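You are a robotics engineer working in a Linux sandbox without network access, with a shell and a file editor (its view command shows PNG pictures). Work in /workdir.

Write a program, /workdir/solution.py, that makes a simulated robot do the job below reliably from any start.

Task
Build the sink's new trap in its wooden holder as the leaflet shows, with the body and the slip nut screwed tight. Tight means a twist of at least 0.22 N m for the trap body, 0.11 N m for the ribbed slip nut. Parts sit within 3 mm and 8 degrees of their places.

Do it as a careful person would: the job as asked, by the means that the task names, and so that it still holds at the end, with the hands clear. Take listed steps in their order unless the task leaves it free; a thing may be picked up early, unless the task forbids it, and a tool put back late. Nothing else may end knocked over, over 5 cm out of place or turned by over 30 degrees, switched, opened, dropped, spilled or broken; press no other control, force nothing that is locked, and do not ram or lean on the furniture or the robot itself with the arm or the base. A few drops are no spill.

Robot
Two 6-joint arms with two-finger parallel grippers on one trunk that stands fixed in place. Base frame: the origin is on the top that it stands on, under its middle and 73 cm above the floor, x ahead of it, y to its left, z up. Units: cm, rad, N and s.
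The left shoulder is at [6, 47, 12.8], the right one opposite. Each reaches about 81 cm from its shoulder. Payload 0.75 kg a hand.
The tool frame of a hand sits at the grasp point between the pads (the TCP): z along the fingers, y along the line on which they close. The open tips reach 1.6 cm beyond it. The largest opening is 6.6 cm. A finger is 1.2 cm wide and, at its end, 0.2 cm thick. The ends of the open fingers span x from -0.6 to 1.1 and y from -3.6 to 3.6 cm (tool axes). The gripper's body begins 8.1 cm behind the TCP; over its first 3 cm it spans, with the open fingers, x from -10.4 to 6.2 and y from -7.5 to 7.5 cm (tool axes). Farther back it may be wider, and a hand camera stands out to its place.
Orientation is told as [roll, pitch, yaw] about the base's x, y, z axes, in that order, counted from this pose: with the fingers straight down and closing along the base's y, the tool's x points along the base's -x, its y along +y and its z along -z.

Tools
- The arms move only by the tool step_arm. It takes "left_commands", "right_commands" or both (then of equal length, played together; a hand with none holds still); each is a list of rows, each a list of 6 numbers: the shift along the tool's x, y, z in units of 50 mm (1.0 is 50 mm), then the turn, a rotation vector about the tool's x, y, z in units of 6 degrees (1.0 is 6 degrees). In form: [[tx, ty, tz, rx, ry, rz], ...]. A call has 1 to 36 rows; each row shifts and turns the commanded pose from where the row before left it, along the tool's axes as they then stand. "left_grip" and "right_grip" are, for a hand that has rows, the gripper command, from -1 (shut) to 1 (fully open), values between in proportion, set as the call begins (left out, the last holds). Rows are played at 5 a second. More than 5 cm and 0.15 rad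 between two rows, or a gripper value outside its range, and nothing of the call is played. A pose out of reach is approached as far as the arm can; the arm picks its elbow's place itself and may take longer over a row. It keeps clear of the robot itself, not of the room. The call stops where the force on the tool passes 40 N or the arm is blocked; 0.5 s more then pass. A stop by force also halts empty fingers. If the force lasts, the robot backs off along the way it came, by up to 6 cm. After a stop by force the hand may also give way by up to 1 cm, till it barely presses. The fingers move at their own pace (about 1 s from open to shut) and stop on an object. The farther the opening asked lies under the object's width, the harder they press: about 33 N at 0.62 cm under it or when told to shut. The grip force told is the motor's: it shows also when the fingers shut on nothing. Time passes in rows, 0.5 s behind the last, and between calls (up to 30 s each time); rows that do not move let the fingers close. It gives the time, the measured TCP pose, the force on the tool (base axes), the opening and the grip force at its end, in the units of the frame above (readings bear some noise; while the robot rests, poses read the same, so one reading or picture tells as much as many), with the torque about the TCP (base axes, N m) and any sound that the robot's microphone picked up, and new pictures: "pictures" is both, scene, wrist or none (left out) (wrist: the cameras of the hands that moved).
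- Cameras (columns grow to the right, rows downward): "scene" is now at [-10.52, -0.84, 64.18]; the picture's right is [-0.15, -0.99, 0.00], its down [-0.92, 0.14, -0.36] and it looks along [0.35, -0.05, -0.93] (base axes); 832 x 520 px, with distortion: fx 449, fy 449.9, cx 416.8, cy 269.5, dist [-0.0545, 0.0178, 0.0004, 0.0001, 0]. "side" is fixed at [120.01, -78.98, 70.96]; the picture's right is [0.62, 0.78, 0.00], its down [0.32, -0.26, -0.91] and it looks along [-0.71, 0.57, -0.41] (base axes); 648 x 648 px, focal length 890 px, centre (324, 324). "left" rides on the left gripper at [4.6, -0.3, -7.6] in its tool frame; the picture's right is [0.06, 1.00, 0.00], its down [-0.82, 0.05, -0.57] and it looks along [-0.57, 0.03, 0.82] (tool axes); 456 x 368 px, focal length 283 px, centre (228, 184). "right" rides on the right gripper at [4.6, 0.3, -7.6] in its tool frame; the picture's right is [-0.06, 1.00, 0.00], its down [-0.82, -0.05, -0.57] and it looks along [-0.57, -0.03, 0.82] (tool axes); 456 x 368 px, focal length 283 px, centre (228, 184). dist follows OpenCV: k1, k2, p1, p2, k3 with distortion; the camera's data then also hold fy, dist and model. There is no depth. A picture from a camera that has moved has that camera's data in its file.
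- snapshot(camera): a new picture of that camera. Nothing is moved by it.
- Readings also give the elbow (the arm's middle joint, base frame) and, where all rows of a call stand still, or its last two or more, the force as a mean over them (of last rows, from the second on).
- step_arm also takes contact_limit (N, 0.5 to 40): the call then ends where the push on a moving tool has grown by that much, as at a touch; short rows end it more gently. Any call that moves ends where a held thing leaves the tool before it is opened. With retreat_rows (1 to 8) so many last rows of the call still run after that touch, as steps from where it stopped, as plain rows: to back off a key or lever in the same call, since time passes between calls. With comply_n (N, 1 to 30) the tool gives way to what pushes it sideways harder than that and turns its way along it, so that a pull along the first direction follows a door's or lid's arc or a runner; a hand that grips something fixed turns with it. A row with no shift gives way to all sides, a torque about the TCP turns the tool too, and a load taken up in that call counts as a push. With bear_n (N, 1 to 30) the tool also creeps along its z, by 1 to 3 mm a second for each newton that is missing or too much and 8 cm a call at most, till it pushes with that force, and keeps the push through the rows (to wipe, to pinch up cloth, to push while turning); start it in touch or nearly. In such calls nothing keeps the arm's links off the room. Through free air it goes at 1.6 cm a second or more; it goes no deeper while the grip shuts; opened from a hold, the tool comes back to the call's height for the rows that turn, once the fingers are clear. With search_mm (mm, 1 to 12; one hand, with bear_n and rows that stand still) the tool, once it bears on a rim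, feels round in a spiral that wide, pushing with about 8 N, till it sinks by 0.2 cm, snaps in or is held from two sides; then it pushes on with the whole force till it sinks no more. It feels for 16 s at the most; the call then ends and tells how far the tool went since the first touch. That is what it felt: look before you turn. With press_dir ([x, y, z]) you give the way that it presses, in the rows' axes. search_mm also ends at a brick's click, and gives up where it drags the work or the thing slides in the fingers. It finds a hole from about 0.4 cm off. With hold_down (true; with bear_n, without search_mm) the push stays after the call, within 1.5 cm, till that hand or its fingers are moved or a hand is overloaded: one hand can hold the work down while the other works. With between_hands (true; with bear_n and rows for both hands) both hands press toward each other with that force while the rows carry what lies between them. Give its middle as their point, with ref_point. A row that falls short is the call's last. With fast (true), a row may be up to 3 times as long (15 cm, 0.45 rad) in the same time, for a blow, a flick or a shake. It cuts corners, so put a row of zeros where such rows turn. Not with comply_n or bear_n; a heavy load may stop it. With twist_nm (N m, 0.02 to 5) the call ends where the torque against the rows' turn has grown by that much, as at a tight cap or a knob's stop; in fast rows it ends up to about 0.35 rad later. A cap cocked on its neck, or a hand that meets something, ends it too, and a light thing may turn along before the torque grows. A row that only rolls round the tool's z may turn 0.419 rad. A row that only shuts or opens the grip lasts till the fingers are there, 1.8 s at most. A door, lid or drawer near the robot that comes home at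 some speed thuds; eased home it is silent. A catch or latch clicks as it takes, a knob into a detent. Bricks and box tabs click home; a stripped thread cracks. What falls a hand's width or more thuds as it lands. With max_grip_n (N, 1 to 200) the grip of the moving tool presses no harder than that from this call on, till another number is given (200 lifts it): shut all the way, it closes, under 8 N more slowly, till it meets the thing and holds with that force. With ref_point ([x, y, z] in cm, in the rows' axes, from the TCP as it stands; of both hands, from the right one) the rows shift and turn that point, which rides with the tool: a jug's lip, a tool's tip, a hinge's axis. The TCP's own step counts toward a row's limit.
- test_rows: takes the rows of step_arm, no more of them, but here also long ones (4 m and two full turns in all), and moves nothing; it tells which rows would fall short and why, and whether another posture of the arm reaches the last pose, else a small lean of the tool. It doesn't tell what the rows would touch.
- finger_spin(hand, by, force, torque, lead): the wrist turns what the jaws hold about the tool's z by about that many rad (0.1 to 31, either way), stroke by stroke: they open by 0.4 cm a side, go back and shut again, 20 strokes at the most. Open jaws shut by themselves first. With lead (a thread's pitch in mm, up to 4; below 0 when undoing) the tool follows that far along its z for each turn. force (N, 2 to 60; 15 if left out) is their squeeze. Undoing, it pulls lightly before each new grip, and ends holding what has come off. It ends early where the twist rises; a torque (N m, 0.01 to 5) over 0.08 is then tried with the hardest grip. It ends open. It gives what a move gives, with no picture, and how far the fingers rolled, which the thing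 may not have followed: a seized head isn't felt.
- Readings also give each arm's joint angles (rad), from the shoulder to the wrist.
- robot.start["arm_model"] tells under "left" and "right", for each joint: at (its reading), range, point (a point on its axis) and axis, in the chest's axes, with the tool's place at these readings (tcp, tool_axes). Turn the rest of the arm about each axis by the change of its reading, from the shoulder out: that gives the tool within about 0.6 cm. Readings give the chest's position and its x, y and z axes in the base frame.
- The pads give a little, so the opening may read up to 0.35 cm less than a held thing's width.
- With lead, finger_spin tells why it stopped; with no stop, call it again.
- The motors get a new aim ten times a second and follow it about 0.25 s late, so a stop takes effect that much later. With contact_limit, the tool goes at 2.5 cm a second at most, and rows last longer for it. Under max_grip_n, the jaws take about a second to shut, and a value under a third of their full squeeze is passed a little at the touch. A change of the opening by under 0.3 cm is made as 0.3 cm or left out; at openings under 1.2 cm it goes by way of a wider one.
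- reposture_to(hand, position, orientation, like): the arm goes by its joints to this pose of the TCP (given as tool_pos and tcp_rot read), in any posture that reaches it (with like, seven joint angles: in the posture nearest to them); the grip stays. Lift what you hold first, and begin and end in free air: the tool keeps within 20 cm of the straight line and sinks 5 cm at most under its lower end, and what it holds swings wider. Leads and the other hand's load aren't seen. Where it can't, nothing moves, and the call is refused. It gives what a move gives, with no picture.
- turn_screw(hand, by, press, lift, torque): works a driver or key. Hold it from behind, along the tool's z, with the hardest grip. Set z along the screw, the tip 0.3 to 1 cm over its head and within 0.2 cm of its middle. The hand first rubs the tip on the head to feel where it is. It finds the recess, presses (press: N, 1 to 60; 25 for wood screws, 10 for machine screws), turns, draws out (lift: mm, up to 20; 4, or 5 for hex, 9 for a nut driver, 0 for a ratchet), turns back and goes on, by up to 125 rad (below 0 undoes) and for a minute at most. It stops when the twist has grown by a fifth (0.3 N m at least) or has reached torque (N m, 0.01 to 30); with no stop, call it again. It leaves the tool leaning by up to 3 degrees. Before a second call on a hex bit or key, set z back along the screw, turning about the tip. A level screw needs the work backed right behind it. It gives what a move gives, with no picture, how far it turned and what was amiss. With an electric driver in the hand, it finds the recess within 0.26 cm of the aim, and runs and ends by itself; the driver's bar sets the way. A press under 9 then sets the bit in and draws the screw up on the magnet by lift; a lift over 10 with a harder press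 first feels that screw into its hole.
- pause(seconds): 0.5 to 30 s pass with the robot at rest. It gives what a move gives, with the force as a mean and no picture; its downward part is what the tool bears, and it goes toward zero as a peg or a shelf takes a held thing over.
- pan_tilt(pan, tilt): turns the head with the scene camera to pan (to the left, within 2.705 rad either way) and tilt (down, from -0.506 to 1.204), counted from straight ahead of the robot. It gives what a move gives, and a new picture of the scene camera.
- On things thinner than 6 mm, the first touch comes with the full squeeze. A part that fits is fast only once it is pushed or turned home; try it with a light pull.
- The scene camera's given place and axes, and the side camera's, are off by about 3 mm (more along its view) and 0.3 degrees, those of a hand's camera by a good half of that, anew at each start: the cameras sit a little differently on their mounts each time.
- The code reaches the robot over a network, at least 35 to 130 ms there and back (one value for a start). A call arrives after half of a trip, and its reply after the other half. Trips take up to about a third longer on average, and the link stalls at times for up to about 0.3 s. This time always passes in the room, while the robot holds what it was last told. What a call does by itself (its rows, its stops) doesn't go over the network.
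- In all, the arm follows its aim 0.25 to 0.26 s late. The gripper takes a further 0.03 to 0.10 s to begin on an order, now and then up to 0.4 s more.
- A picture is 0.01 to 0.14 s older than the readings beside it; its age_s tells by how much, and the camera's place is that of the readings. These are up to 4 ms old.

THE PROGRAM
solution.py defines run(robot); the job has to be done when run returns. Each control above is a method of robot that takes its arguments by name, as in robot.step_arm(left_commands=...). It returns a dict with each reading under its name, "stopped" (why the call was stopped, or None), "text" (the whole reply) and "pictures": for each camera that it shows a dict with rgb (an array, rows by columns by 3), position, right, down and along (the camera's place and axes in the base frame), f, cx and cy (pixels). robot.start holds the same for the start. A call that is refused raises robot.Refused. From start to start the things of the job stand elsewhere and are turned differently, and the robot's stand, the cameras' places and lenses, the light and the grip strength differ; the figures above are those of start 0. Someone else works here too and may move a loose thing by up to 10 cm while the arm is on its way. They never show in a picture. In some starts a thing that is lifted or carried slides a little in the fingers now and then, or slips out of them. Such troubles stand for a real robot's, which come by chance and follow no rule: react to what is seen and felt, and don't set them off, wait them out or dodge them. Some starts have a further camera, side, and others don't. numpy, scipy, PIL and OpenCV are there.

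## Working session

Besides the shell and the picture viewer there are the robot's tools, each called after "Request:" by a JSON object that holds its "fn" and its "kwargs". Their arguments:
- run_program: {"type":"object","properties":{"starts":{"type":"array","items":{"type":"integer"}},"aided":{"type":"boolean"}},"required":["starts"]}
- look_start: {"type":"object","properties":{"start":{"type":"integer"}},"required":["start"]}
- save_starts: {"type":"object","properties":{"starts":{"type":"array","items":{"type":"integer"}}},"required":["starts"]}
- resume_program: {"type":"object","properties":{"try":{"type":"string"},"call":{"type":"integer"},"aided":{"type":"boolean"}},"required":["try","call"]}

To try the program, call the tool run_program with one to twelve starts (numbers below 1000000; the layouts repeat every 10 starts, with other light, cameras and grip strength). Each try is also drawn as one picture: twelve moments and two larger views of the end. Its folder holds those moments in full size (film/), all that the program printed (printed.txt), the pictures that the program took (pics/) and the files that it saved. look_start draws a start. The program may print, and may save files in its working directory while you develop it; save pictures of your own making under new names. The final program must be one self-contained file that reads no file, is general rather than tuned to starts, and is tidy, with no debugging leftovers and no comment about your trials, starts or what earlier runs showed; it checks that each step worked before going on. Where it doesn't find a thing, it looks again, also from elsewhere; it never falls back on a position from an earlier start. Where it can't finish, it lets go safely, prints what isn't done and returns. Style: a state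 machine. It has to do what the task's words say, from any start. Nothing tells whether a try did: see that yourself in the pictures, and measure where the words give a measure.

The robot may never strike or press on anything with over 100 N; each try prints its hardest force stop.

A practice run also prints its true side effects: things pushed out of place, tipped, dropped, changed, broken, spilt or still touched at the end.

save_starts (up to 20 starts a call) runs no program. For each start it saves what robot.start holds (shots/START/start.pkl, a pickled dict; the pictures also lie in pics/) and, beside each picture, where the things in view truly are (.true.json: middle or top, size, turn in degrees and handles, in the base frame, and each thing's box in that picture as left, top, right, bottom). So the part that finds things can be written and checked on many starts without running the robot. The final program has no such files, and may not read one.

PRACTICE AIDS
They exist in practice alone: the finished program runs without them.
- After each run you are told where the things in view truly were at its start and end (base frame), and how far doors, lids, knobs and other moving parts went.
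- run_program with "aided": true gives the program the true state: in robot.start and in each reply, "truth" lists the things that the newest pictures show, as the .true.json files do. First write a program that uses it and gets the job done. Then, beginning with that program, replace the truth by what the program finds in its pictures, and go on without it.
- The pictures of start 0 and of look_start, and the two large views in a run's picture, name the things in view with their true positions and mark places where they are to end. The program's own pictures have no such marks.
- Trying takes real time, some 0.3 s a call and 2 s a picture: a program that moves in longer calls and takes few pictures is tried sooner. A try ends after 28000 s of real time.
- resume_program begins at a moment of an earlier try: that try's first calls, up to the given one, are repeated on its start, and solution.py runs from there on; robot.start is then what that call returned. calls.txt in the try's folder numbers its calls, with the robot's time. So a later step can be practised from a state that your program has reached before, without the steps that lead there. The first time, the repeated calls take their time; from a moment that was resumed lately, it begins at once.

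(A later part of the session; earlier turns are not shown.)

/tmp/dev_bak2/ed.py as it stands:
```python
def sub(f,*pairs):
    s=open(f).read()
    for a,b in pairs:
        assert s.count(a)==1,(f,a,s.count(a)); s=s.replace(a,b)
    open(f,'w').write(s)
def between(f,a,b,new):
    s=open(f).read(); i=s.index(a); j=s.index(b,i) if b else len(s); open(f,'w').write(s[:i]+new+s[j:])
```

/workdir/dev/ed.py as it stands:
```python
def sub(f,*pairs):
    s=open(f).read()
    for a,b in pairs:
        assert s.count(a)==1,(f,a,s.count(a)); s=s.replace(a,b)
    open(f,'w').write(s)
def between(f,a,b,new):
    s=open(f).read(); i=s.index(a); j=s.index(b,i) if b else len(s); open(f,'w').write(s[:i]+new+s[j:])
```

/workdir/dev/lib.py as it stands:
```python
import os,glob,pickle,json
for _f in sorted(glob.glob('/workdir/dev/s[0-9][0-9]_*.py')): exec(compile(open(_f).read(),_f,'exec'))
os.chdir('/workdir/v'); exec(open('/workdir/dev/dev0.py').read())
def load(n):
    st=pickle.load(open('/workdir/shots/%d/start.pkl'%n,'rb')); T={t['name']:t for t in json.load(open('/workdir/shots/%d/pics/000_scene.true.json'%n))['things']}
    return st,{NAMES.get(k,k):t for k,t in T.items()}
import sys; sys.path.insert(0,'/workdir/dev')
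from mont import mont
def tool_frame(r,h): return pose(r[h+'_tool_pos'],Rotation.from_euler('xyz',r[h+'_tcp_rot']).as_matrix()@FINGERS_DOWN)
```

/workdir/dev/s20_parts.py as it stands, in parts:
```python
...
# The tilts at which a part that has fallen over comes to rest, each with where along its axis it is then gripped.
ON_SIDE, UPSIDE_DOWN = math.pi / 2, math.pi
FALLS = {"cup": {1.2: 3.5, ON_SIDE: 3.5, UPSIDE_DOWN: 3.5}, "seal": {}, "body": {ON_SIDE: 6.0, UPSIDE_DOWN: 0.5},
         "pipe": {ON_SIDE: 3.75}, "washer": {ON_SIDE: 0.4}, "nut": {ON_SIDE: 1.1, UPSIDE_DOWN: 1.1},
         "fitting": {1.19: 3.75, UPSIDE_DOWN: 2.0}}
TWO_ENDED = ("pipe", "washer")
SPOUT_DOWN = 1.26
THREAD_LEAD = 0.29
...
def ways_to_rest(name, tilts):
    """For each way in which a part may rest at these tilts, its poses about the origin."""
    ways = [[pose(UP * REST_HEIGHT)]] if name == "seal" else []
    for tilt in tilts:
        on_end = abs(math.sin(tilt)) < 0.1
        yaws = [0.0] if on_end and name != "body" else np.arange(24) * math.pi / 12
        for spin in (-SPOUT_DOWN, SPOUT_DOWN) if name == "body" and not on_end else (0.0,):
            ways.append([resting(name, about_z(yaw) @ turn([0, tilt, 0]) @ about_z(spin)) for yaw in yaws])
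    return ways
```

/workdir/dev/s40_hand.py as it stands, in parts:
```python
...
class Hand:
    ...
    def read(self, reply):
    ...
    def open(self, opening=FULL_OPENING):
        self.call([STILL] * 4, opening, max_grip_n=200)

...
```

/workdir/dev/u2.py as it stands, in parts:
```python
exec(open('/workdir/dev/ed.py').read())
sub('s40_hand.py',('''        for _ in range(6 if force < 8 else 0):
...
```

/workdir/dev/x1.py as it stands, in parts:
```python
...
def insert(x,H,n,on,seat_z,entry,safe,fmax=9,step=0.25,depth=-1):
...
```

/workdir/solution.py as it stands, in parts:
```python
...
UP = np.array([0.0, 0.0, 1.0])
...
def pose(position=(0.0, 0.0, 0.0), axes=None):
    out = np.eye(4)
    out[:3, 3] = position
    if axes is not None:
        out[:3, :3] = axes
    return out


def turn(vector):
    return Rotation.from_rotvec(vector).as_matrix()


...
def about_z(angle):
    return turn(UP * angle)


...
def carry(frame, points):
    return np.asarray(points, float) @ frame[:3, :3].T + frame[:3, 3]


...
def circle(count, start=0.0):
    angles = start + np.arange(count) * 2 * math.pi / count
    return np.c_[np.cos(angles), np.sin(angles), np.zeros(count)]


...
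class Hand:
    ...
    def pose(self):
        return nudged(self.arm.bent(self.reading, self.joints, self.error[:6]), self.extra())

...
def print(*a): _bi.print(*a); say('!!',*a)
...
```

Request:
{"fn": "run_program", "kwargs": {"starts": [170,171,172,173,174,175,176,177,178,179], "aided": true}}

```text
start 170: the program ran to its end; ended at 478 s after 252 calls; force stops 0; side effects: none; picture: runs/085_start170/film.png
truly, at the start (base frame, cm): trap cup middle [21.3, -7.7, 3.0], turned -168.0 degrees; black seal middle [-4.6, -18.8, 1.4], turned 80.0 degrees; inlet pipe middle [6.2, -20.0, 3.8], turned -115.0 degrees; red washer middle [19.6, 4.9, 0.4], turned -85.0 degrees; steel waste fitting middle [16.3, 13.8, 2.0], turned -174.0 degrees; trap body middle [20.0, -24.9, 3.4], turned -121.0 degrees; ribbed slip nut middle [22.0, 22.8, 1.2], turned 107.0 degrees
truly, at the end (base frame, cm): trap cup middle [9.0, -10.0, 3.6], turned -153.0 degrees; black seal middle [9.0, -10.0, 5.4], turned -13.0 degrees; inlet pipe middle [6.2, -20.0, 3.8], turned -115.0 degrees; red washer middle [19.6, 4.9, 0.4], turned -85.0 degrees; steel waste fitting middle [16.3, 13.8, 2.0], turned -174.0 degrees; trap body middle [9.0, -8.7, 9.0], turned 88.0 degrees; ribbed slip nut middle [22.0, 22.8, 1.2], turned 107.0 degrees; seal rest middle [-4.6, -18.9, 0.6], turned 79.0 degrees; trap leaflet middle [-21.2, -6.9, 13.3], turned 87.0 degrees
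setback while at drop (body): the fingers are empty
body: twist 0.48 N m

start 171: the program ran to its end; ended at 398 s after 227 calls; force stops 0; side effects: none; picture: runs/085_start171/film.png
truly, at the start (base frame, cm): trap cup middle [4.5, 11.6, 3.0], turned -155.0 degrees; black seal middle [16.1, 28.0, 1.4], turned -59.0 degrees; inlet pipe middle [15.2, 14.5, 3.8], turned -157.0 degrees; red washer middle [10.1, -10.2, 0.4], turned 46.0 degrees; steel waste fitting middle [7.0, -18.3, 2.0], turned -90.0 degrees; trap body middle [27.1, 45.0, 3.4], turned 58.0 degrees; ribbed slip nut middle [19.2, -14.9, 1.2], turned 44.0 degrees; trap leaflet middle [37.6, 14.2, 13.3], turned -91.0 degrees; seal rest middle [16.1, 28.0, 0.6], turned -59.0 degrees
truly, at the end (base frame, cm): trap cup middle [16.0, 5.0, 3.6], turned -93.0 degrees; black seal middle [16.0, 5.0, 5.4], turned -3.0 degrees; inlet pipe middle [15.2, 14.5, 3.8], turned -157.0 degrees; red washer middle [10.1, -10.2, 0.4], turned 46.0 degrees; steel waste fitting middle [7.0, -18.3, 2.0], turned -90.0 degrees; trap body middle [16.0, 3.7, 9.0], turned -89.0 degrees; ribbed slip nut middle [19.2, -14.9, 1.2], turned 44.0 degrees; trap leaflet middle [37.6, 14.2, 13.3], turned -91.0 degrees; seal rest middle [16.1, 28.0, 0.6], turned -59.0 degrees
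setback while at pick (cup): it is not where it was seen
setback while at drop (body): the fingers are empty
body: twist 0.50 N m

start 172: the program ran to its end; ended at 523 s after 276 calls; force stops 0; side effects: none; picture: runs/085_start172/film.png
truly, at the start (base frame, cm): trap cup middle [21.5, 21.4, 3.0], turned -66.0 degrees; black seal middle [20.1, 33.6, 1.4], turned -100.0 degrees; inlet pipe middle [23.1, -7.6, 3.8], turned -167.0 degrees; red washer middle [2.8, 22.1, 0.4], turned 19.0 degrees; steel waste fitting middle [15.6, -29.1, 2.0], turned -6.0 degrees; trap body middle [4.4, 30.7, 3.4], turned -10.0 degrees; ribbed slip nut middle [4.5, -22.9, 1.2], turned 102.0 degrees; trap leaflet middle [40.7, 12.9, 13.3], turned -86.0 degrees; seal rest middle [20.1, 33.6, 0.6], turned -100.0 degrees
truly, at the end (base frame, cm): trap cup middle [11.0, 10.0, 3.6], turned -92.0 degrees; black seal middle [11.0, 10.0, 5.4], turned -162.0 degrees; inlet pipe middle [23.1, -7.6, 3.8], turned -167.0 degrees; red washer middle [2.8, 22.1, 0.4], turned 19.0 degrees; steel waste fitting middle [15.6, -29.1, 2.0], turned -6.0 degrees; trap body middle [11.0, 8.7, 9.0], turned -89.0 degrees; ribbed slip nut middle [4.5, -22.9, 1.2], turned 102.0 degrees; seal rest middle [17.7, 34.7, 0.6], turned -94.0 degrees; trap leaflet middle [40.7, 12.9, 13.3], turned -86.0 degrees
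setback while at pick (body): it is not where it was seen
setback while at drop (body): the fingers are empty
body: twist 0.34 N m

start 173: the program ran to its end; ended at 438 s after 248 calls; force stops 0; side effects: none; picture: runs/085_start173/film.png
truly, at the start (base frame, cm): trap cup middle [10.3, 32.3, 3.0], turned 32.0 degrees; black seal middle [14.7, 21.6, 1.4], turned -74.0 degrees; inlet pipe middle [28.4, -3.9, 3.8], turned -33.0 degrees; red washer middle [3.7, -23.0, 0.4], turned -175.0 degrees; steel waste fitting middle [7.1, 8.3, 2.0], turned -96.0 degrees; trap body middle [30.1, 12.2, 3.4], turned 54.0 degrees; ribbed slip nut middle [19.4, -28.3, 1.2], turned 127.0 degrees; trap leaflet middle [49.5, 8.7, 13.3], turned -89.0 degrees; seal rest middle [14.7, 21.6, 0.6], turned -74.0 degrees
truly, at the end (base frame, cm): trap cup middle [16.0, 5.0, 3.6], turned 27.0 degrees; black seal middle [15.9, 5.0, 5.4], turned -176.0 degrees; inlet pipe middle [28.4, -3.9, 3.8], turned -33.0 degrees; red washer middle [3.7, -23.0, 0.4], turned -175.0 degrees; steel waste fitting middle [7.1, 8.3, 2.0], turned -96.0 degrees; trap body middle [16.0, 3.7, 9.0], turned -89.0 degrees; ribbed slip nut middle [19.4, -28.3, 1.2], turned 127.0 degrees; seal rest middle [14.7, 21.7, 0.6], turned -74.0 degrees; trap leaflet middle [49.5, 8.7, 13.3], turned -89.0 degrees
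setback while at drop (body): the fingers are empty
body: twist 0.35 N m

start 174: the program ran to its end; ended at 440 s after 260 calls; force stops 0; side effects: none; picture: runs/085_start174/film.png
truly, at the start (base frame, cm): trap cup middle [8.4, 10.6, 3.0], turned -116.0 degrees; black seal middle [10.4, 25.3, 1.4], turned -89.0 degrees; inlet pipe middle [0.0, -10.3, 3.8], turned -172.0 degrees; red washer middle [22.6, -21.1, 0.4], turned 119.0 degrees; steel waste fitting middle [13.4, -16.0, 2.0], turned -144.0 degrees; trap body middle [-3.3, 12.9, 3.4], turned -121.0 degrees; ribbed slip nut middle [2.0, -31.0, 1.2], turned 101.0 degrees; trap leaflet middle [39.4, -2.7, 13.3], turned -89.0 degrees
truly, at the end (base frame, cm): trap cup middle [11.0, 0.0, 3.6], turned 147.0 degrees; black seal middle [11.0, 0.0, 5.4], turned 176.0 degrees; inlet pipe middle [0.0, -10.3, 3.8], turned -172.0 degrees; red washer middle [22.6, -21.1, 0.4], turned 119.0 degrees; steel waste fitting middle [13.4, -16.0, 2.0], turned -144.0 degrees; trap body middle [11.0, -1.3, 9.0], turned -89.0 degrees; ribbed slip nut middle [2.0, -31.0, 1.2], turned 101.0 degrees; trap leaflet middle [39.4, -2.7, 13.3], turned -89.0 degrees; seal rest middle [10.4, 25.3, 0.6], turned -89.0 degrees
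setback while at drop (body): the fingers are empty
body: twist 0.38 N m

start 175: the program ran to its end; ended at 2489 s after 630 calls; force stops 0; side effects: trap body on the floor; picture: runs/085_start175/film.png
truly, at the start (base frame, cm): trap cup middle [9.6, 21.5, 3.0], turned -162.0 degrees; black seal middle [20.1, 22.5, 1.4], turned -107.0 degrees; inlet pipe middle [25.5, 11.3, 3.8], turned -170.0 degrees; red washer middle [3.6, 8.9, 0.4], turned -69.0 degrees; steel waste fitting middle [4.7, -17.6, 2.0], turned 114.0 degrees; trap body middle [-0.9, 20.3, 3.4], turned -25.0 degrees; ribbed slip nut middle [20.2, -19.1, 1.2], turned -155.0 degrees; trap leaflet middle [39.1, 13.1, 13.3], turned -91.0 degrees; seal rest middle [20.1, 22.5, 0.6], turned -107.0 degrees
truly, at the end (base frame, cm): trap cup middle [16.1, 5.0, 3.6], turned -150.0 degrees; black seal middle [16.0, 5.0, 5.4], turned -169.0 degrees; inlet pipe middle [25.5, 11.3, 3.8], turned -170.0 degrees; red washer middle [3.6, 8.9, 0.4], turned -69.0 degrees; steel waste fitting middle [4.7, -17.6, 2.0], turned 114.0 degrees; trap body middle [-10.6, -46.5, -69.6], turned -125.0 degrees; ribbed slip nut middle [20.2, -19.1, 1.2], turned -155.0 degrees; seal rest middle [20.0, 22.6, 0.6], turned -107.0 degrees; trap leaflet middle [39.1, 13.1, 13.3], turned -91.0 degrees
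setback while at drop (body): the fingers are empty
not done: body
not done: pipe
not done: washer
not done: nut
not done: fitting

start 176: the program ran to its end; ended at 421 s after 246 calls; force stops 0; side effects: none; picture: runs/085_start176/film.png
truly, at the start (base frame, cm): trap cup middle [22.9, -7.6, 3.0], turned -85.0 degrees; black seal middle [5.2, -11.1, 1.4], turned 54.0 degrees; inlet pipe middle [14.4, 33.6, 3.8], turned -76.0 degrees; red washer middle [11.9, 22.4, 0.4], turned -9.0 degrees; steel waste fitting middle [23.0, 22.0, 2.0], turned -167.0 degrees; trap body middle [20.3, -18.4, 3.4], turned 73.0 degrees; ribbed slip nut middle [23.4, 5.3, 1.2], turned 40.0 degrees; seal rest middle [5.2, -11.1, 0.6], turned 54.0 degrees
truly, at the end (base frame, cm): trap cup middle [9.0, 10.0, 3.6], turned -93.0 degrees; black seal middle [9.1, 10.0, 5.4], turned -10.0 degrees; inlet pipe middle [14.4, 33.6, 3.8], turned -76.0 degrees; red washer middle [11.9, 22.4, 0.4], turned -9.0 degrees; steel waste fitting middle [23.0, 22.0, 2.0], turned -167.0 degrees; trap body middle [9.0, 11.3, 9.0], turned 92.0 degrees; ribbed slip nut middle [23.4, 5.3, 1.2], turned 40.0 degrees; seal rest middle [5.2, -11.1, 0.6], turned 54.0 degrees; trap leaflet middle [-20.2, 9.7, 13.3], turned 86.0 degrees
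setback while at drop (body): the fingers are empty
body: twist 0.35 N m

start 177: the program ran to its end; ended at 742 s after 281 calls; force stops 0; side effects: none; picture: runs/085_start177/film.png
truly, at the start (base frame, cm): trap cup middle [24.8, -27.8, 3.0], turned -67.0 degrees; black seal middle [15.0, -29.1, 1.4], turned 81.0 degrees; inlet pipe middle [16.8, -19.4, 3.8], turned -154.0 degrees; red washer middle [27.6, -0.7, 0.4], turned 39.0 degrees; steel waste fitting middle [24.6, 18.7, 2.0], turned 140.0 degrees; trap body middle [1.1, -12.8, 3.4], turned 167.0 degrees; ribbed slip nut middle [5.7, 27.2, 1.2], turned 89.0 degrees; seal rest middle [15.0, -29.1, 0.6], turned 81.0 degrees
truly, at the end (base frame, cm): trap cup middle [13.9, -5.0, 3.6], turned -30.0 degrees; black seal middle [13.9, -5.0, 5.4], turned 173.0 degrees; inlet pipe middle [16.8, -19.4, 3.8], turned -154.0 degrees; red washer middle [27.6, -0.7, 0.4], turned 39.0 degrees; steel waste fitting middle [24.6, 18.7, 2.0], turned 140.0 degrees; trap body middle [2.2, -8.0, 2.5], turned 164.0 degrees; ribbed slip nut middle [5.7, 27.2, 1.2], turned 89.0 degrees; seal rest middle [15.0, -29.2, 0.6], turned 81.0 degrees
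setback while at drop (body): the fingers are empty
setback while at choose (body): no hand can get at it
setback while at choose (body): no hand can get at it
setback while at choose (body): no hand can get at it
setback while at choose (body): no hand can get at it
setback while at choose (body): no hand can get at it
setback while at choose (body): no hand can get at it
setback while at choose (body): no hand can get at it
setback while at choose (body): no hand can get at it
setback while at choose (body): no hand can get at it
setback while at choose (body): no hand can get at it
setback while at choose (body): no hand can get at it
setback while at choose (body): no hand can get at it
setback while at choose (body): no hand can get at it
setback while at choose (body): no hand can get at it
setback while at choose (body): no hand can get at it
setback while at choose (body): no hand can get at it
setback while at choose (body): no hand can get at it
setback while at choose (body): no hand can get at it
setback while at choose (body): no hand can get at it
setback while at choose (body): no hand can get at it
not done: body
not done: pipe
not done: washer
not done: nut
not done: fitting

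start 178: the program ran to its end; ended at 3298 s after 818 calls; force stops 0; side effects: none; picture: runs/085_start178/film.png
truly, at the start (base frame, cm): trap cup middle [3.2, -21.6, 3.0], turned 41.0 degrees; black seal middle [31.4, 8.3, 1.4], turned -106.0 degrees; inlet pipe middle [25.0, -16.0, 3.8], turned -75.0 degrees; red washer middle [19.0, -22.8, 0.4], turned -14.0 degrees; steel waste fitting middle [29.1, -25.2, 2.0], turned 151.0 degrees; trap body middle [7.1, 23.2, 3.4], turned -51.0 degrees; ribbed slip nut middle [25.1, -40.4, 1.2], turned 34.0 degrees
truly, at the end (base frame, cm): trap cup middle [16.0, -5.0, 3.6], turned 30.0 degrees; black seal middle [16.1, -4.9, 5.4], turned -167.0 degrees; inlet pipe middle [25.0, -16.0, 3.8], turned -75.0 degrees; red washer middle [19.0, -22.8, 0.4], turned -14.0 degrees; steel waste fitting middle [29.1, -25.2, 2.0], turned 151.0 degrees; trap body middle [20.8, 29.4, 2.6], turned -56.0 degrees; ribbed slip nut middle [25.1, -40.4, 1.2], turned 34.0 degrees; seal rest middle [31.3, 8.3, 0.6], turned -106.0 degrees; trap leaflet middle [48.4, 2.3, 13.3], turned -86.0 degrees
setback while at drop (body): the fingers are empty
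not done: body
not done: pipe
not done: washer
not done: nut
not done: fitting

start 179: the program ran to its end; ended at 349 s after 208 calls; force stops 0; side effects: none; picture: runs/085_start179/film.png
truly, at the start (base frame, cm): trap cup middle [24.7, -25.4, 3.0], turned 0.0 degrees; black seal middle [4.6, -25.9, 1.4], turned 51.0 degrees; inlet pipe middle [19.0, 20.2, 3.8], turned 0.0 degrees; red washer middle [8.5, 23.0, 0.4], turned -15.0 degrees; steel waste fitting middle [30.2, -7.7, 2.0], turned -149.0 degrees; trap body middle [31.3, -46.4, 3.4], turned 48.0 degrees; ribbed slip nut middle [28.1, 11.0, 1.2], turned -151.0 degrees; seal rest middle [4.6, -25.9, 0.6], turned 51.0 degrees
truly, at the end (base frame, cm): trap cup middle [14.0, -5.0, 3.6], turned 28.0 degrees; black seal middle [14.0, -5.0, 5.4], turned -14.0 degrees; inlet pipe middle [19.0, 20.2, 3.8], turned 0.0 degrees; red washer middle [8.5, 23.0, 0.4], turned -15.0 degrees; steel waste fitting middle [30.2, -7.7, 2.0], turned -149.0 degrees; trap body middle [14.0, -3.7, 9.0], turned 91.0 degrees; ribbed slip nut middle [28.1, 11.0, 1.2], turned -151.0 degrees; seal rest middle [4.7, -26.0, 0.6], turned 51.0 degrees; trap leaflet middle [-17.2, -9.9, 13.3], turned 93.0 degrees
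setback while at drop (body): the fingers are empty
body: twist 0.39 N m
```

```bash
cd /workdir/runs; sed -n '/DROP/,$p' 085_start178/log.txt | grep -v "move\|rise\|lower\|look" | cut -c1-250 | head -40; echo; sed -n '/DROP/,$p' 085_start177/log.txt | grep -v "move\|rise\|lower\|look" | cut -c1-250 | head -14;  grep -A3 DROP 085_start175/log.txt | cut -c1-200
```

```text
   DROP D from [ 9.93 30.01  8.25]
!! setback while at drop (body): the fingers are empty
== body recover call 145 t 226 real 302 cpu 31 left est [ 9.93 30.01  0.  ] 0.0deg true [20.8, 29.4, 2.6] yaw -56.0 tilt 111
== body choose call 146 t 227 real 303 cpu 31 left est [0.03 0.03 5.16] 0.9deg true [16.1, -4.9, 5.4] yaw -167.0 tilt 0
== body examine call 146 t 227 real 303 cpu 31 left est [ 9.93 30.01  0.  ] 0.0deg true [20.8, 29.4, 2.6] yaw -56.0 tilt 111
      stray 32 -> 0.22 [20.7 30.6  2.9] tilt 90 h 50 0.28/109 | 0.20 [19.5 29.5  2.9] tilt 89 h -136 0.25/138 | 0.20 [20.6 30.7  3. ] tilt 89 h 49 0.27/111 15.6s
== body choose call 153 t 260 real 379 cpu 49 left est [0.05 0.01 5.18] 0.6deg true [16.1, -4.9, 5.4] yaw -167.0 tilt 0
== body find call 153 t 260 real 379 cpu 49 left  true [20.8, 29.4, 2.6] yaw -56.0 tilt 111
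      stray 34 -> 0.41 [18.7 29.6  3.4] tilt 179 h -134 0.48/69 | 0.38 [18.7 29.6  3.4] tilt 180 h 158 0.44/70 | 0.35 [18.7 29.6  3.4] tilt 179 h -140 0.44/73 20.5s
      stray 35 -> 0.42 [19.9 30.6  3.4] tilt 0 h 36 0.48/102 | 0.38 [18.7 29.6  3.4] tilt 180 h -158 0.46/70 | 0.36 [19.2 30.   3.4] tilt 179 h 13 0.46/72 17.9s
      stray 36 -> 0.33 [18.5 29.4  3.4] tilt 179 h 121 0.38/68 | 0.33 [20.  30.6  3.4] tilt 0 h 71 0.38/96 | 0.30 [18.7 29.7  3.4] tilt 179 h -132 0.35/69 16.6s
== body choose call 157 t 310 real 523 cpu 105 left est [0.05 0.01 5.18] 0.6deg true [16.1, -4.9, 5.4] yaw -167.0 tilt 0
== body examine call 157 t 310 real 523 cpu 105 left  true [20.8, 29.4, 2.6] yaw -56.0 tilt 111
      stray 38 -> 0.25 [19.9 30.3  2.9] tilt 91 h 39 0.29/204 | 0.23 [22.8 31.7  3.4] tilt 180 h 119 0.36/137 | 0.22 [20.  30.4  2.9] tilt 90 h 39 0.26/206 13.7s
== body choose call 164 t 357 real 582 cpu 119 left est [0.05 0.01 5.18] 0.6deg true [16.1, -4.9, 5.4] yaw -167.0 tilt 0
== body examine call 164 t 357 real 582 cpu 119 left  true [20.8, 29.4, 2.6] yaw -56.0 tilt 111
      stray 41 -> 0.24 [20.5 30.9  2.9] tilt 90 h 31 0.28/155 | 0.23 [20.2 30.8  2.9] tilt 91 h 44 0.26/151 | 0.22 [19.4 29.7  2.9] tilt 91 h -141 0.34/137 13.5s
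== body choose call 171 t 389 real 626 cpu 134 left est [0.05 0.01 5.18] 0.6deg true [16.1, -4.9, 5.4] yaw -167.0 tilt 0
== body examine call 171 t 389 real 626 cpu 134 left  true [20.8, 29.4, 2.6] yaw -56.0 tilt 111
      stray 44 -> 0.11 [37.  22.2  3.4] tilt 179 h -44 0.20/106 | 0.04 [38.2  9.   4.3] tilt 90 h -71 0.10/104 | 0.04 [34.5 10.8  4.6] tilt 10 h -122 0.19/124 6.1s
== body choose call 175 t 395 real 647 cpu 141 left est [0.05 0.01 5.18] 0.6deg true [16.1, -4.9, 5.4] yaw -167.0 tilt 0
== body examine call 175 t 395 real 647 cpu 141 left  true [20.8, 29.4, 2.6] yaw -56.0 tilt 111
      stray 46 -> 0.11 [19.  26.9  2.9] tilt 90 h 86 0.28/40 | 0.11 [19.  26.9  2.9] tilt 90 h 87 0.28/40 | 0.09 [18.3 23.4  2.9] tilt 90 h 129 0.20/54 12.1s
== body choose call 180 t 409 real 675 cpu 153 right est [0.06 0.03 5.19] 0.8deg true [16.1, -4.9, 5.4] yaw -167.0 tilt 0
== body examine call 180 t 409 real 675 cpu 153 right  true [20.8, 29.4, 2.6] yaw -56.0 tilt 111
      stray 48 -> 0.19 [20.6 30.6  3.4] tilt 0 h -49 0.27/59 | 0.16 [19.2 30.8  2.9] tilt 90 h 134 0.25/53 | 0.16 [20.6 28.9  3.4] tilt 0 h -14 0.22/65 14.8s
== body choose call 184 t 426 real 705 cpu 169 right est [0.07 0.05 5.19] 0.5deg true [16.1, -4.9, 5.4] yaw -167.0 tilt 0
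== body examine call 184 t 426 real 705 cpu 169 right  true [20.8, 29.4, 2.6] yaw -56.0 tilt 111
      stray 50 -> 0.08 [15.7 -3.8  9.2] tilt 7 h 108 0.29/148 | 0.08 [15.6 -3.7  9.4] tilt 4 h 105 0.28/148 | 0.07 [15.7 -3.7  9.4] tilt 7 h 114 0.27/145 11.3s
== body choose call 189 t 451 real 741 cpu 181 left est [0.07 0.04 5.2 ] 0.4deg true [16.1, -4.9, 5.4] yaw -167.0 tilt 0
== body examine call 189 t 451 real 741 cpu 181 left  true [20.8, 29.4, 2.6] yaw -56.0 tilt 111
      stray 52 -> 0.13 [ 24.5 -34.5   3.5] tilt 176 h -77 0.52/31 | 0.13 [37.6  3.6  3.4] tilt 174 h 22 0.23/99 | 0.12 [ 24.4 -34.3   3.5] tilt 178 h -57 0.47/30 14.7s
== body choose call 193 t 466 real 774 cpu 196 left est [0.07 0.04 5.2 ] 0.5deg true [16.1, -4.9, 5.4] yaw -167.0 tilt 0
== body examine call 193 t 466 real 774 cpu 196 left  true [20.8, 29.4, 2.6] yaw -56.0 tilt 111
      stray 54 -> 0.12 [16.  -4.4  9.1] tilt 1 h 75 0.34/61 | 0.10 [16.2 -4.5  9. ] tilt 3 h 111 0.30/64 | 0.09 [15.8 -4.8  9.4] tilt 1 h -129 0.25/61 11.6s
== body choose call 198 t 491 real 810 cpu 208 right est [0.07 0.04 5.2 ] 0.4deg true [16.1, -4.9, 5.4] yaw -167.0 tilt 0
== body examine call 198 t 491 real 810 cpu 208 right  true [20.8, 29.4, 2.6] yaw -56.0 tilt 111
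      stray 56 -> 0.13 [37.9  7.2  3.9] tilt 173 h 129 0.25/44 | 0.12 [37.6  7.4  3.7] tilt 176 h 70 0.24/46 | 0.12 [36.3  4.6  4.6] tilt 3 h -105 0.23/81 14.3s
== body choose call 202 t 508 real 838 cpu 223 right est [0.07 0.04 5.2 ] 0.4deg true [16.1, -4.9, 5.4] yaw -167.0 tilt 0
== body examine call 202 t 508 real 838 cpu 223 right  true [20.8, 29.4, 2.6] yaw -56.0 tilt 111

   DROP D from [  3.7  -14.79   9.19]
!! setback while at drop (body): the fingers are empty
== body recover call 116 t 185 real 265 cpu 29 right est [  3.7  -14.79   0.  ] 0.0deg true [2.2, -8.0, 2.5] yaw 164.0 tilt 90
== body choose call 117 t 186 real 266 cpu 29 right est [-0.07  0.04  5.19] 1.1deg true [13.9, -5.0, 5.4] yaw 173.0 tilt 0
== body examine call 117 t 186 real 266 cpu 29 right est [  3.7  -14.79   0.  ] 0.0deg true [2.2, -8.0, 2.5] yaw 164.0 tilt 90
      stray 28 -> 0.64 [ 3.5 -8.4  2.9] tilt 90 h 74 0.79/143 | 0.55 [ 3.5 -8.4  2.9] tilt 90 h 73 0.78/143 | 0.32 [  2.8 -10.8   2.8] tilt 91 h -106 0.44/195 16.2s
== body choose call 124 t 213 real 325 cpu 46 right est [-0.11  0.03  5.21] 1.0deg true [13.9, -5.0, 5.4] yaw 173.0 tilt 0
!! setback while at choose (body): no hand can get at it
== body recover call 124 t 213 real 328 cpu 47 right est [  2.59 -11.7    2.93] 89.9deg true [2.2, -8.0, 2.5] yaw 164.0 tilt 90
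== body choose call 125 t 216 real 329 cpu 47 right est [-0.11  0.03  5.21] 1.0deg true [13.9, -5.0, 5.4] yaw 173.0 tilt 0
== body examine call 125 t 216 real 329 cpu 47 right est [  2.59 -11.7    2.93] 89.9deg true [2.2, -8.0, 2.5] yaw 164.0 tilt 90
      stray 31 -> 0.67 [ 3.5 -8.4  2.9] tilt 89 h 74 0.83/145 | 0.62 [ 3.5 -8.4  2.9] tilt 89 h 74 0.83/146 | 0.24 [ 3.3 -9.3  3.4] tilt 179 h -171 0.33/118 16.4s
== body choose call 132 t 242 real 406 cpu 65 right est [-0.12  0.04  5.2 ] 0.5deg true [13.9, -5.0, 5.4] yaw 173.0 tilt 0
!! setback while at choose (body): no hand can get at it
   DROP D from [-10.77  19.5   11.65]
!! setback while at drop (body): the fingers are empty
== body recover call 136 t 200 real 280 cpu 30 left est [-10.77  19.5    0.  ] 0.0deg true [-10.6, -46.5, -69.6] yaw -125.0 tilt 0
      move l reach 29 z 18 roll -1.0 sag [ -2.4  -1.4 -10.2] [0.8 0.7 0.1] miss [-0.  -0.5  1.7]
```

```bash
cd /workdir/dev; cat > rest1.py <<'E'
import sys; sys.path.insert(0,'/workdir')
from solution import *
def ring(r,z): return circle(360)*r+UP*z
P=np.vstack([ring(2.9,0),ring(2.9,4.3),ring(2.6,4.6),ring(2.055,6.8)]); S=carry(pose((0,0,2.72),turn([0,math.pi/2,0])),ring(1.29,5.41))
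for t in (90,108.7,111):
    best=min(np.arange(0.6,1.57,0.002),key=lambda s:abs((P@(turn([0,math.radians(t),0])@about_z(s))[2]).min()-(S@(turn([0,math.radians(t),0])@about_z(s))[2]).min()))
    R=turn([0,math.radians(t),0])@about_z(best); A=np.vstack([P,S])@R.T; print(t,best,np.ptp(A[:,2])/2)
E
python3 rest1.py; ls ../runs/085_start178 | grep -i stray | head -4; cat sv.py | head -30; ls rp*.py; head -30 rp2.py
```

```text
90 1.2560000000000007 2.9008337671066586
108.7 1.1560000000000006 3.438203223194506
111 1.1200000000000006 3.531386201114006
o032_stray.jpg
o034_stray.jpg
o035_stray.jpg
o036_stray.jpg
exec(open('/workdir/dev/lib.py').read())
import time
a,b=int(sys.argv[1]),int(sys.argv[2]); tot=collections.Counter(); t0=time.process_time()
for n in range(a,b):
    st,T=load(n); B=Bench([Arm(st,s) for s in ('left','right')]); v=View(st['pictures']['scene'])
    S=B.scan(v); B.find_fixtures(S)
    if 'holder' not in B.things: print(n,'no holder'); continue
    B.find_parts(S); o=[]
    off=np.median([B.things[k].frame[:3,3]-true_frame(T[k])[:3,3] for k in PARTS if k in T and k in B.things],axis=0)
    for k in PARTS:
        if k not in B.things: r='miss' if k in T else 'unseen'
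        elif k not in T: r='extra'
        else:
            e=norm((B.things[k].frame[:3,3]-off-true_frame(T[k])[:3,3])); r='ok' if e<0.8 else 'off' if e<1.6 else 'wrong'
            if k=='body' and r=='ok' and abs(wrap(heading(B.things[k].frame)-heading(true_frame(T[k]))))>0.35: r='yaw'
        tot[r]+=1
        if r!='ok': o.append(k+':'+r)
    if o: print(n,o)
print(dict(tot),'%.1fs each'%((time.process_time()-t0)/(b-a)))
rp.py
rp1.py
rp2.py
exec(open('/workdir/dev/rp.py').read())
job=replay('042_start120',57,60); h=job.hand; h.opening=1.44; b=job.bench
v=h.picture(); h.set_in_room(v); bs=list(b.things.values())
a=overlay(v,bs,b.fixed)
h.doubt=h.doubt+h.ASTRAY; h.set_in_room(v); f0=v.frame
print({x.name:np.sqrt(np.diag(x.doubt))[:2] for x in bs})
f=Fit(v,[x for x in bs if x.name!='seal'],b.bodies()); print(f.solve(),[(x.name,round(x.support,2),x.seen) for x in f.bodies],tw(twist_between(f0,v.frame)))
cv2.imwrite('/workdir/v/m.jpg',np.hstack([a,overlay(v,bs,b.fixed)]))
```

```bash
cd /workdir/dev; python3 - <<'E'
exec(open('/workdir/dev/ed.py').read())
sub('s20_parts.py',
('''"body": {ON_SIDE: 6.0, UPSIDE_DOWN: 0.5},
         "pipe": {ON_SIDE: 3.75}, "washer"''','''
         "body": {ON_SIDE: 6.0, ON_NECK: 5.7, UPSIDE_DOWN: 0.5}, "pipe": {ON_SIDE: 3.75},
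         "washer"'''),
('''"seal": {}, \n''','''"seal": {},\n'''),
('''UPSIDE_DOWN: 1.1},
         "fitting"''','''UPSIDE_DOWN: 1.1}, "fitting"'''),
("ON_SIDE, UPSIDE_DOWN = math.pi / 2, math.pi","ON_SIDE, ON_NECK, UPSIDE_DOWN = math.pi / 2, 1.92, math.pi"),
("SPOUT_DOWN = 1.26","SPOUT_DOWN = {ON_SIDE: 1.26, ON_NECK: 1.14}"),
("(-SPOUT_DOWN, SPOUT_DOWN) if","(-SPOUT_DOWN[tilt], SPOUT_DOWN[tilt]) if"))
E
grep -n -A6 "^ON_SIDE" s20_parts.py; ls st*.py 2>/dev/null; grep -l "stray" *.py; cat u4.py | head -40
```

```text
113:ON_SIDE, ON_NECK, UPSIDE_DOWN = math.pi / 2, 1.92, math.pi
114-FALLS = {"cup": {1.2: 3.5, ON_SIDE: 3.5, UPSIDE_DOWN: 3.5}, "seal": {},
115-         "body": {ON_SIDE: 6.0, ON_NECK: 5.7, UPSIDE_DOWN: 0.5}, "pipe": {ON_SIDE: 3.75},
116-         "washer": {ON_SIDE: 0.4}, "nut": {ON_SIDE: 1.1, UPSIDE_DOWN: 1.1}, "fitting": {1.19: 3.75, UPSIDE_DOWN: 2.0}}
117-TWO_ENDED = ("pipe", "washer")
118-SPOUT_DOWN = {ON_SIDE: 1.26, ON_NECK: 1.14}
119-THREAD_LEAD = 0.29
dev1.py
s60_bench.py
s80_job.py
exec(open('/workdir/dev/rp.py').read())
import time
d='/workdir/runs/044_start108'
os.system("grep '== cup' %s/log.txt | cut -c1-150| head -12"%d)
```

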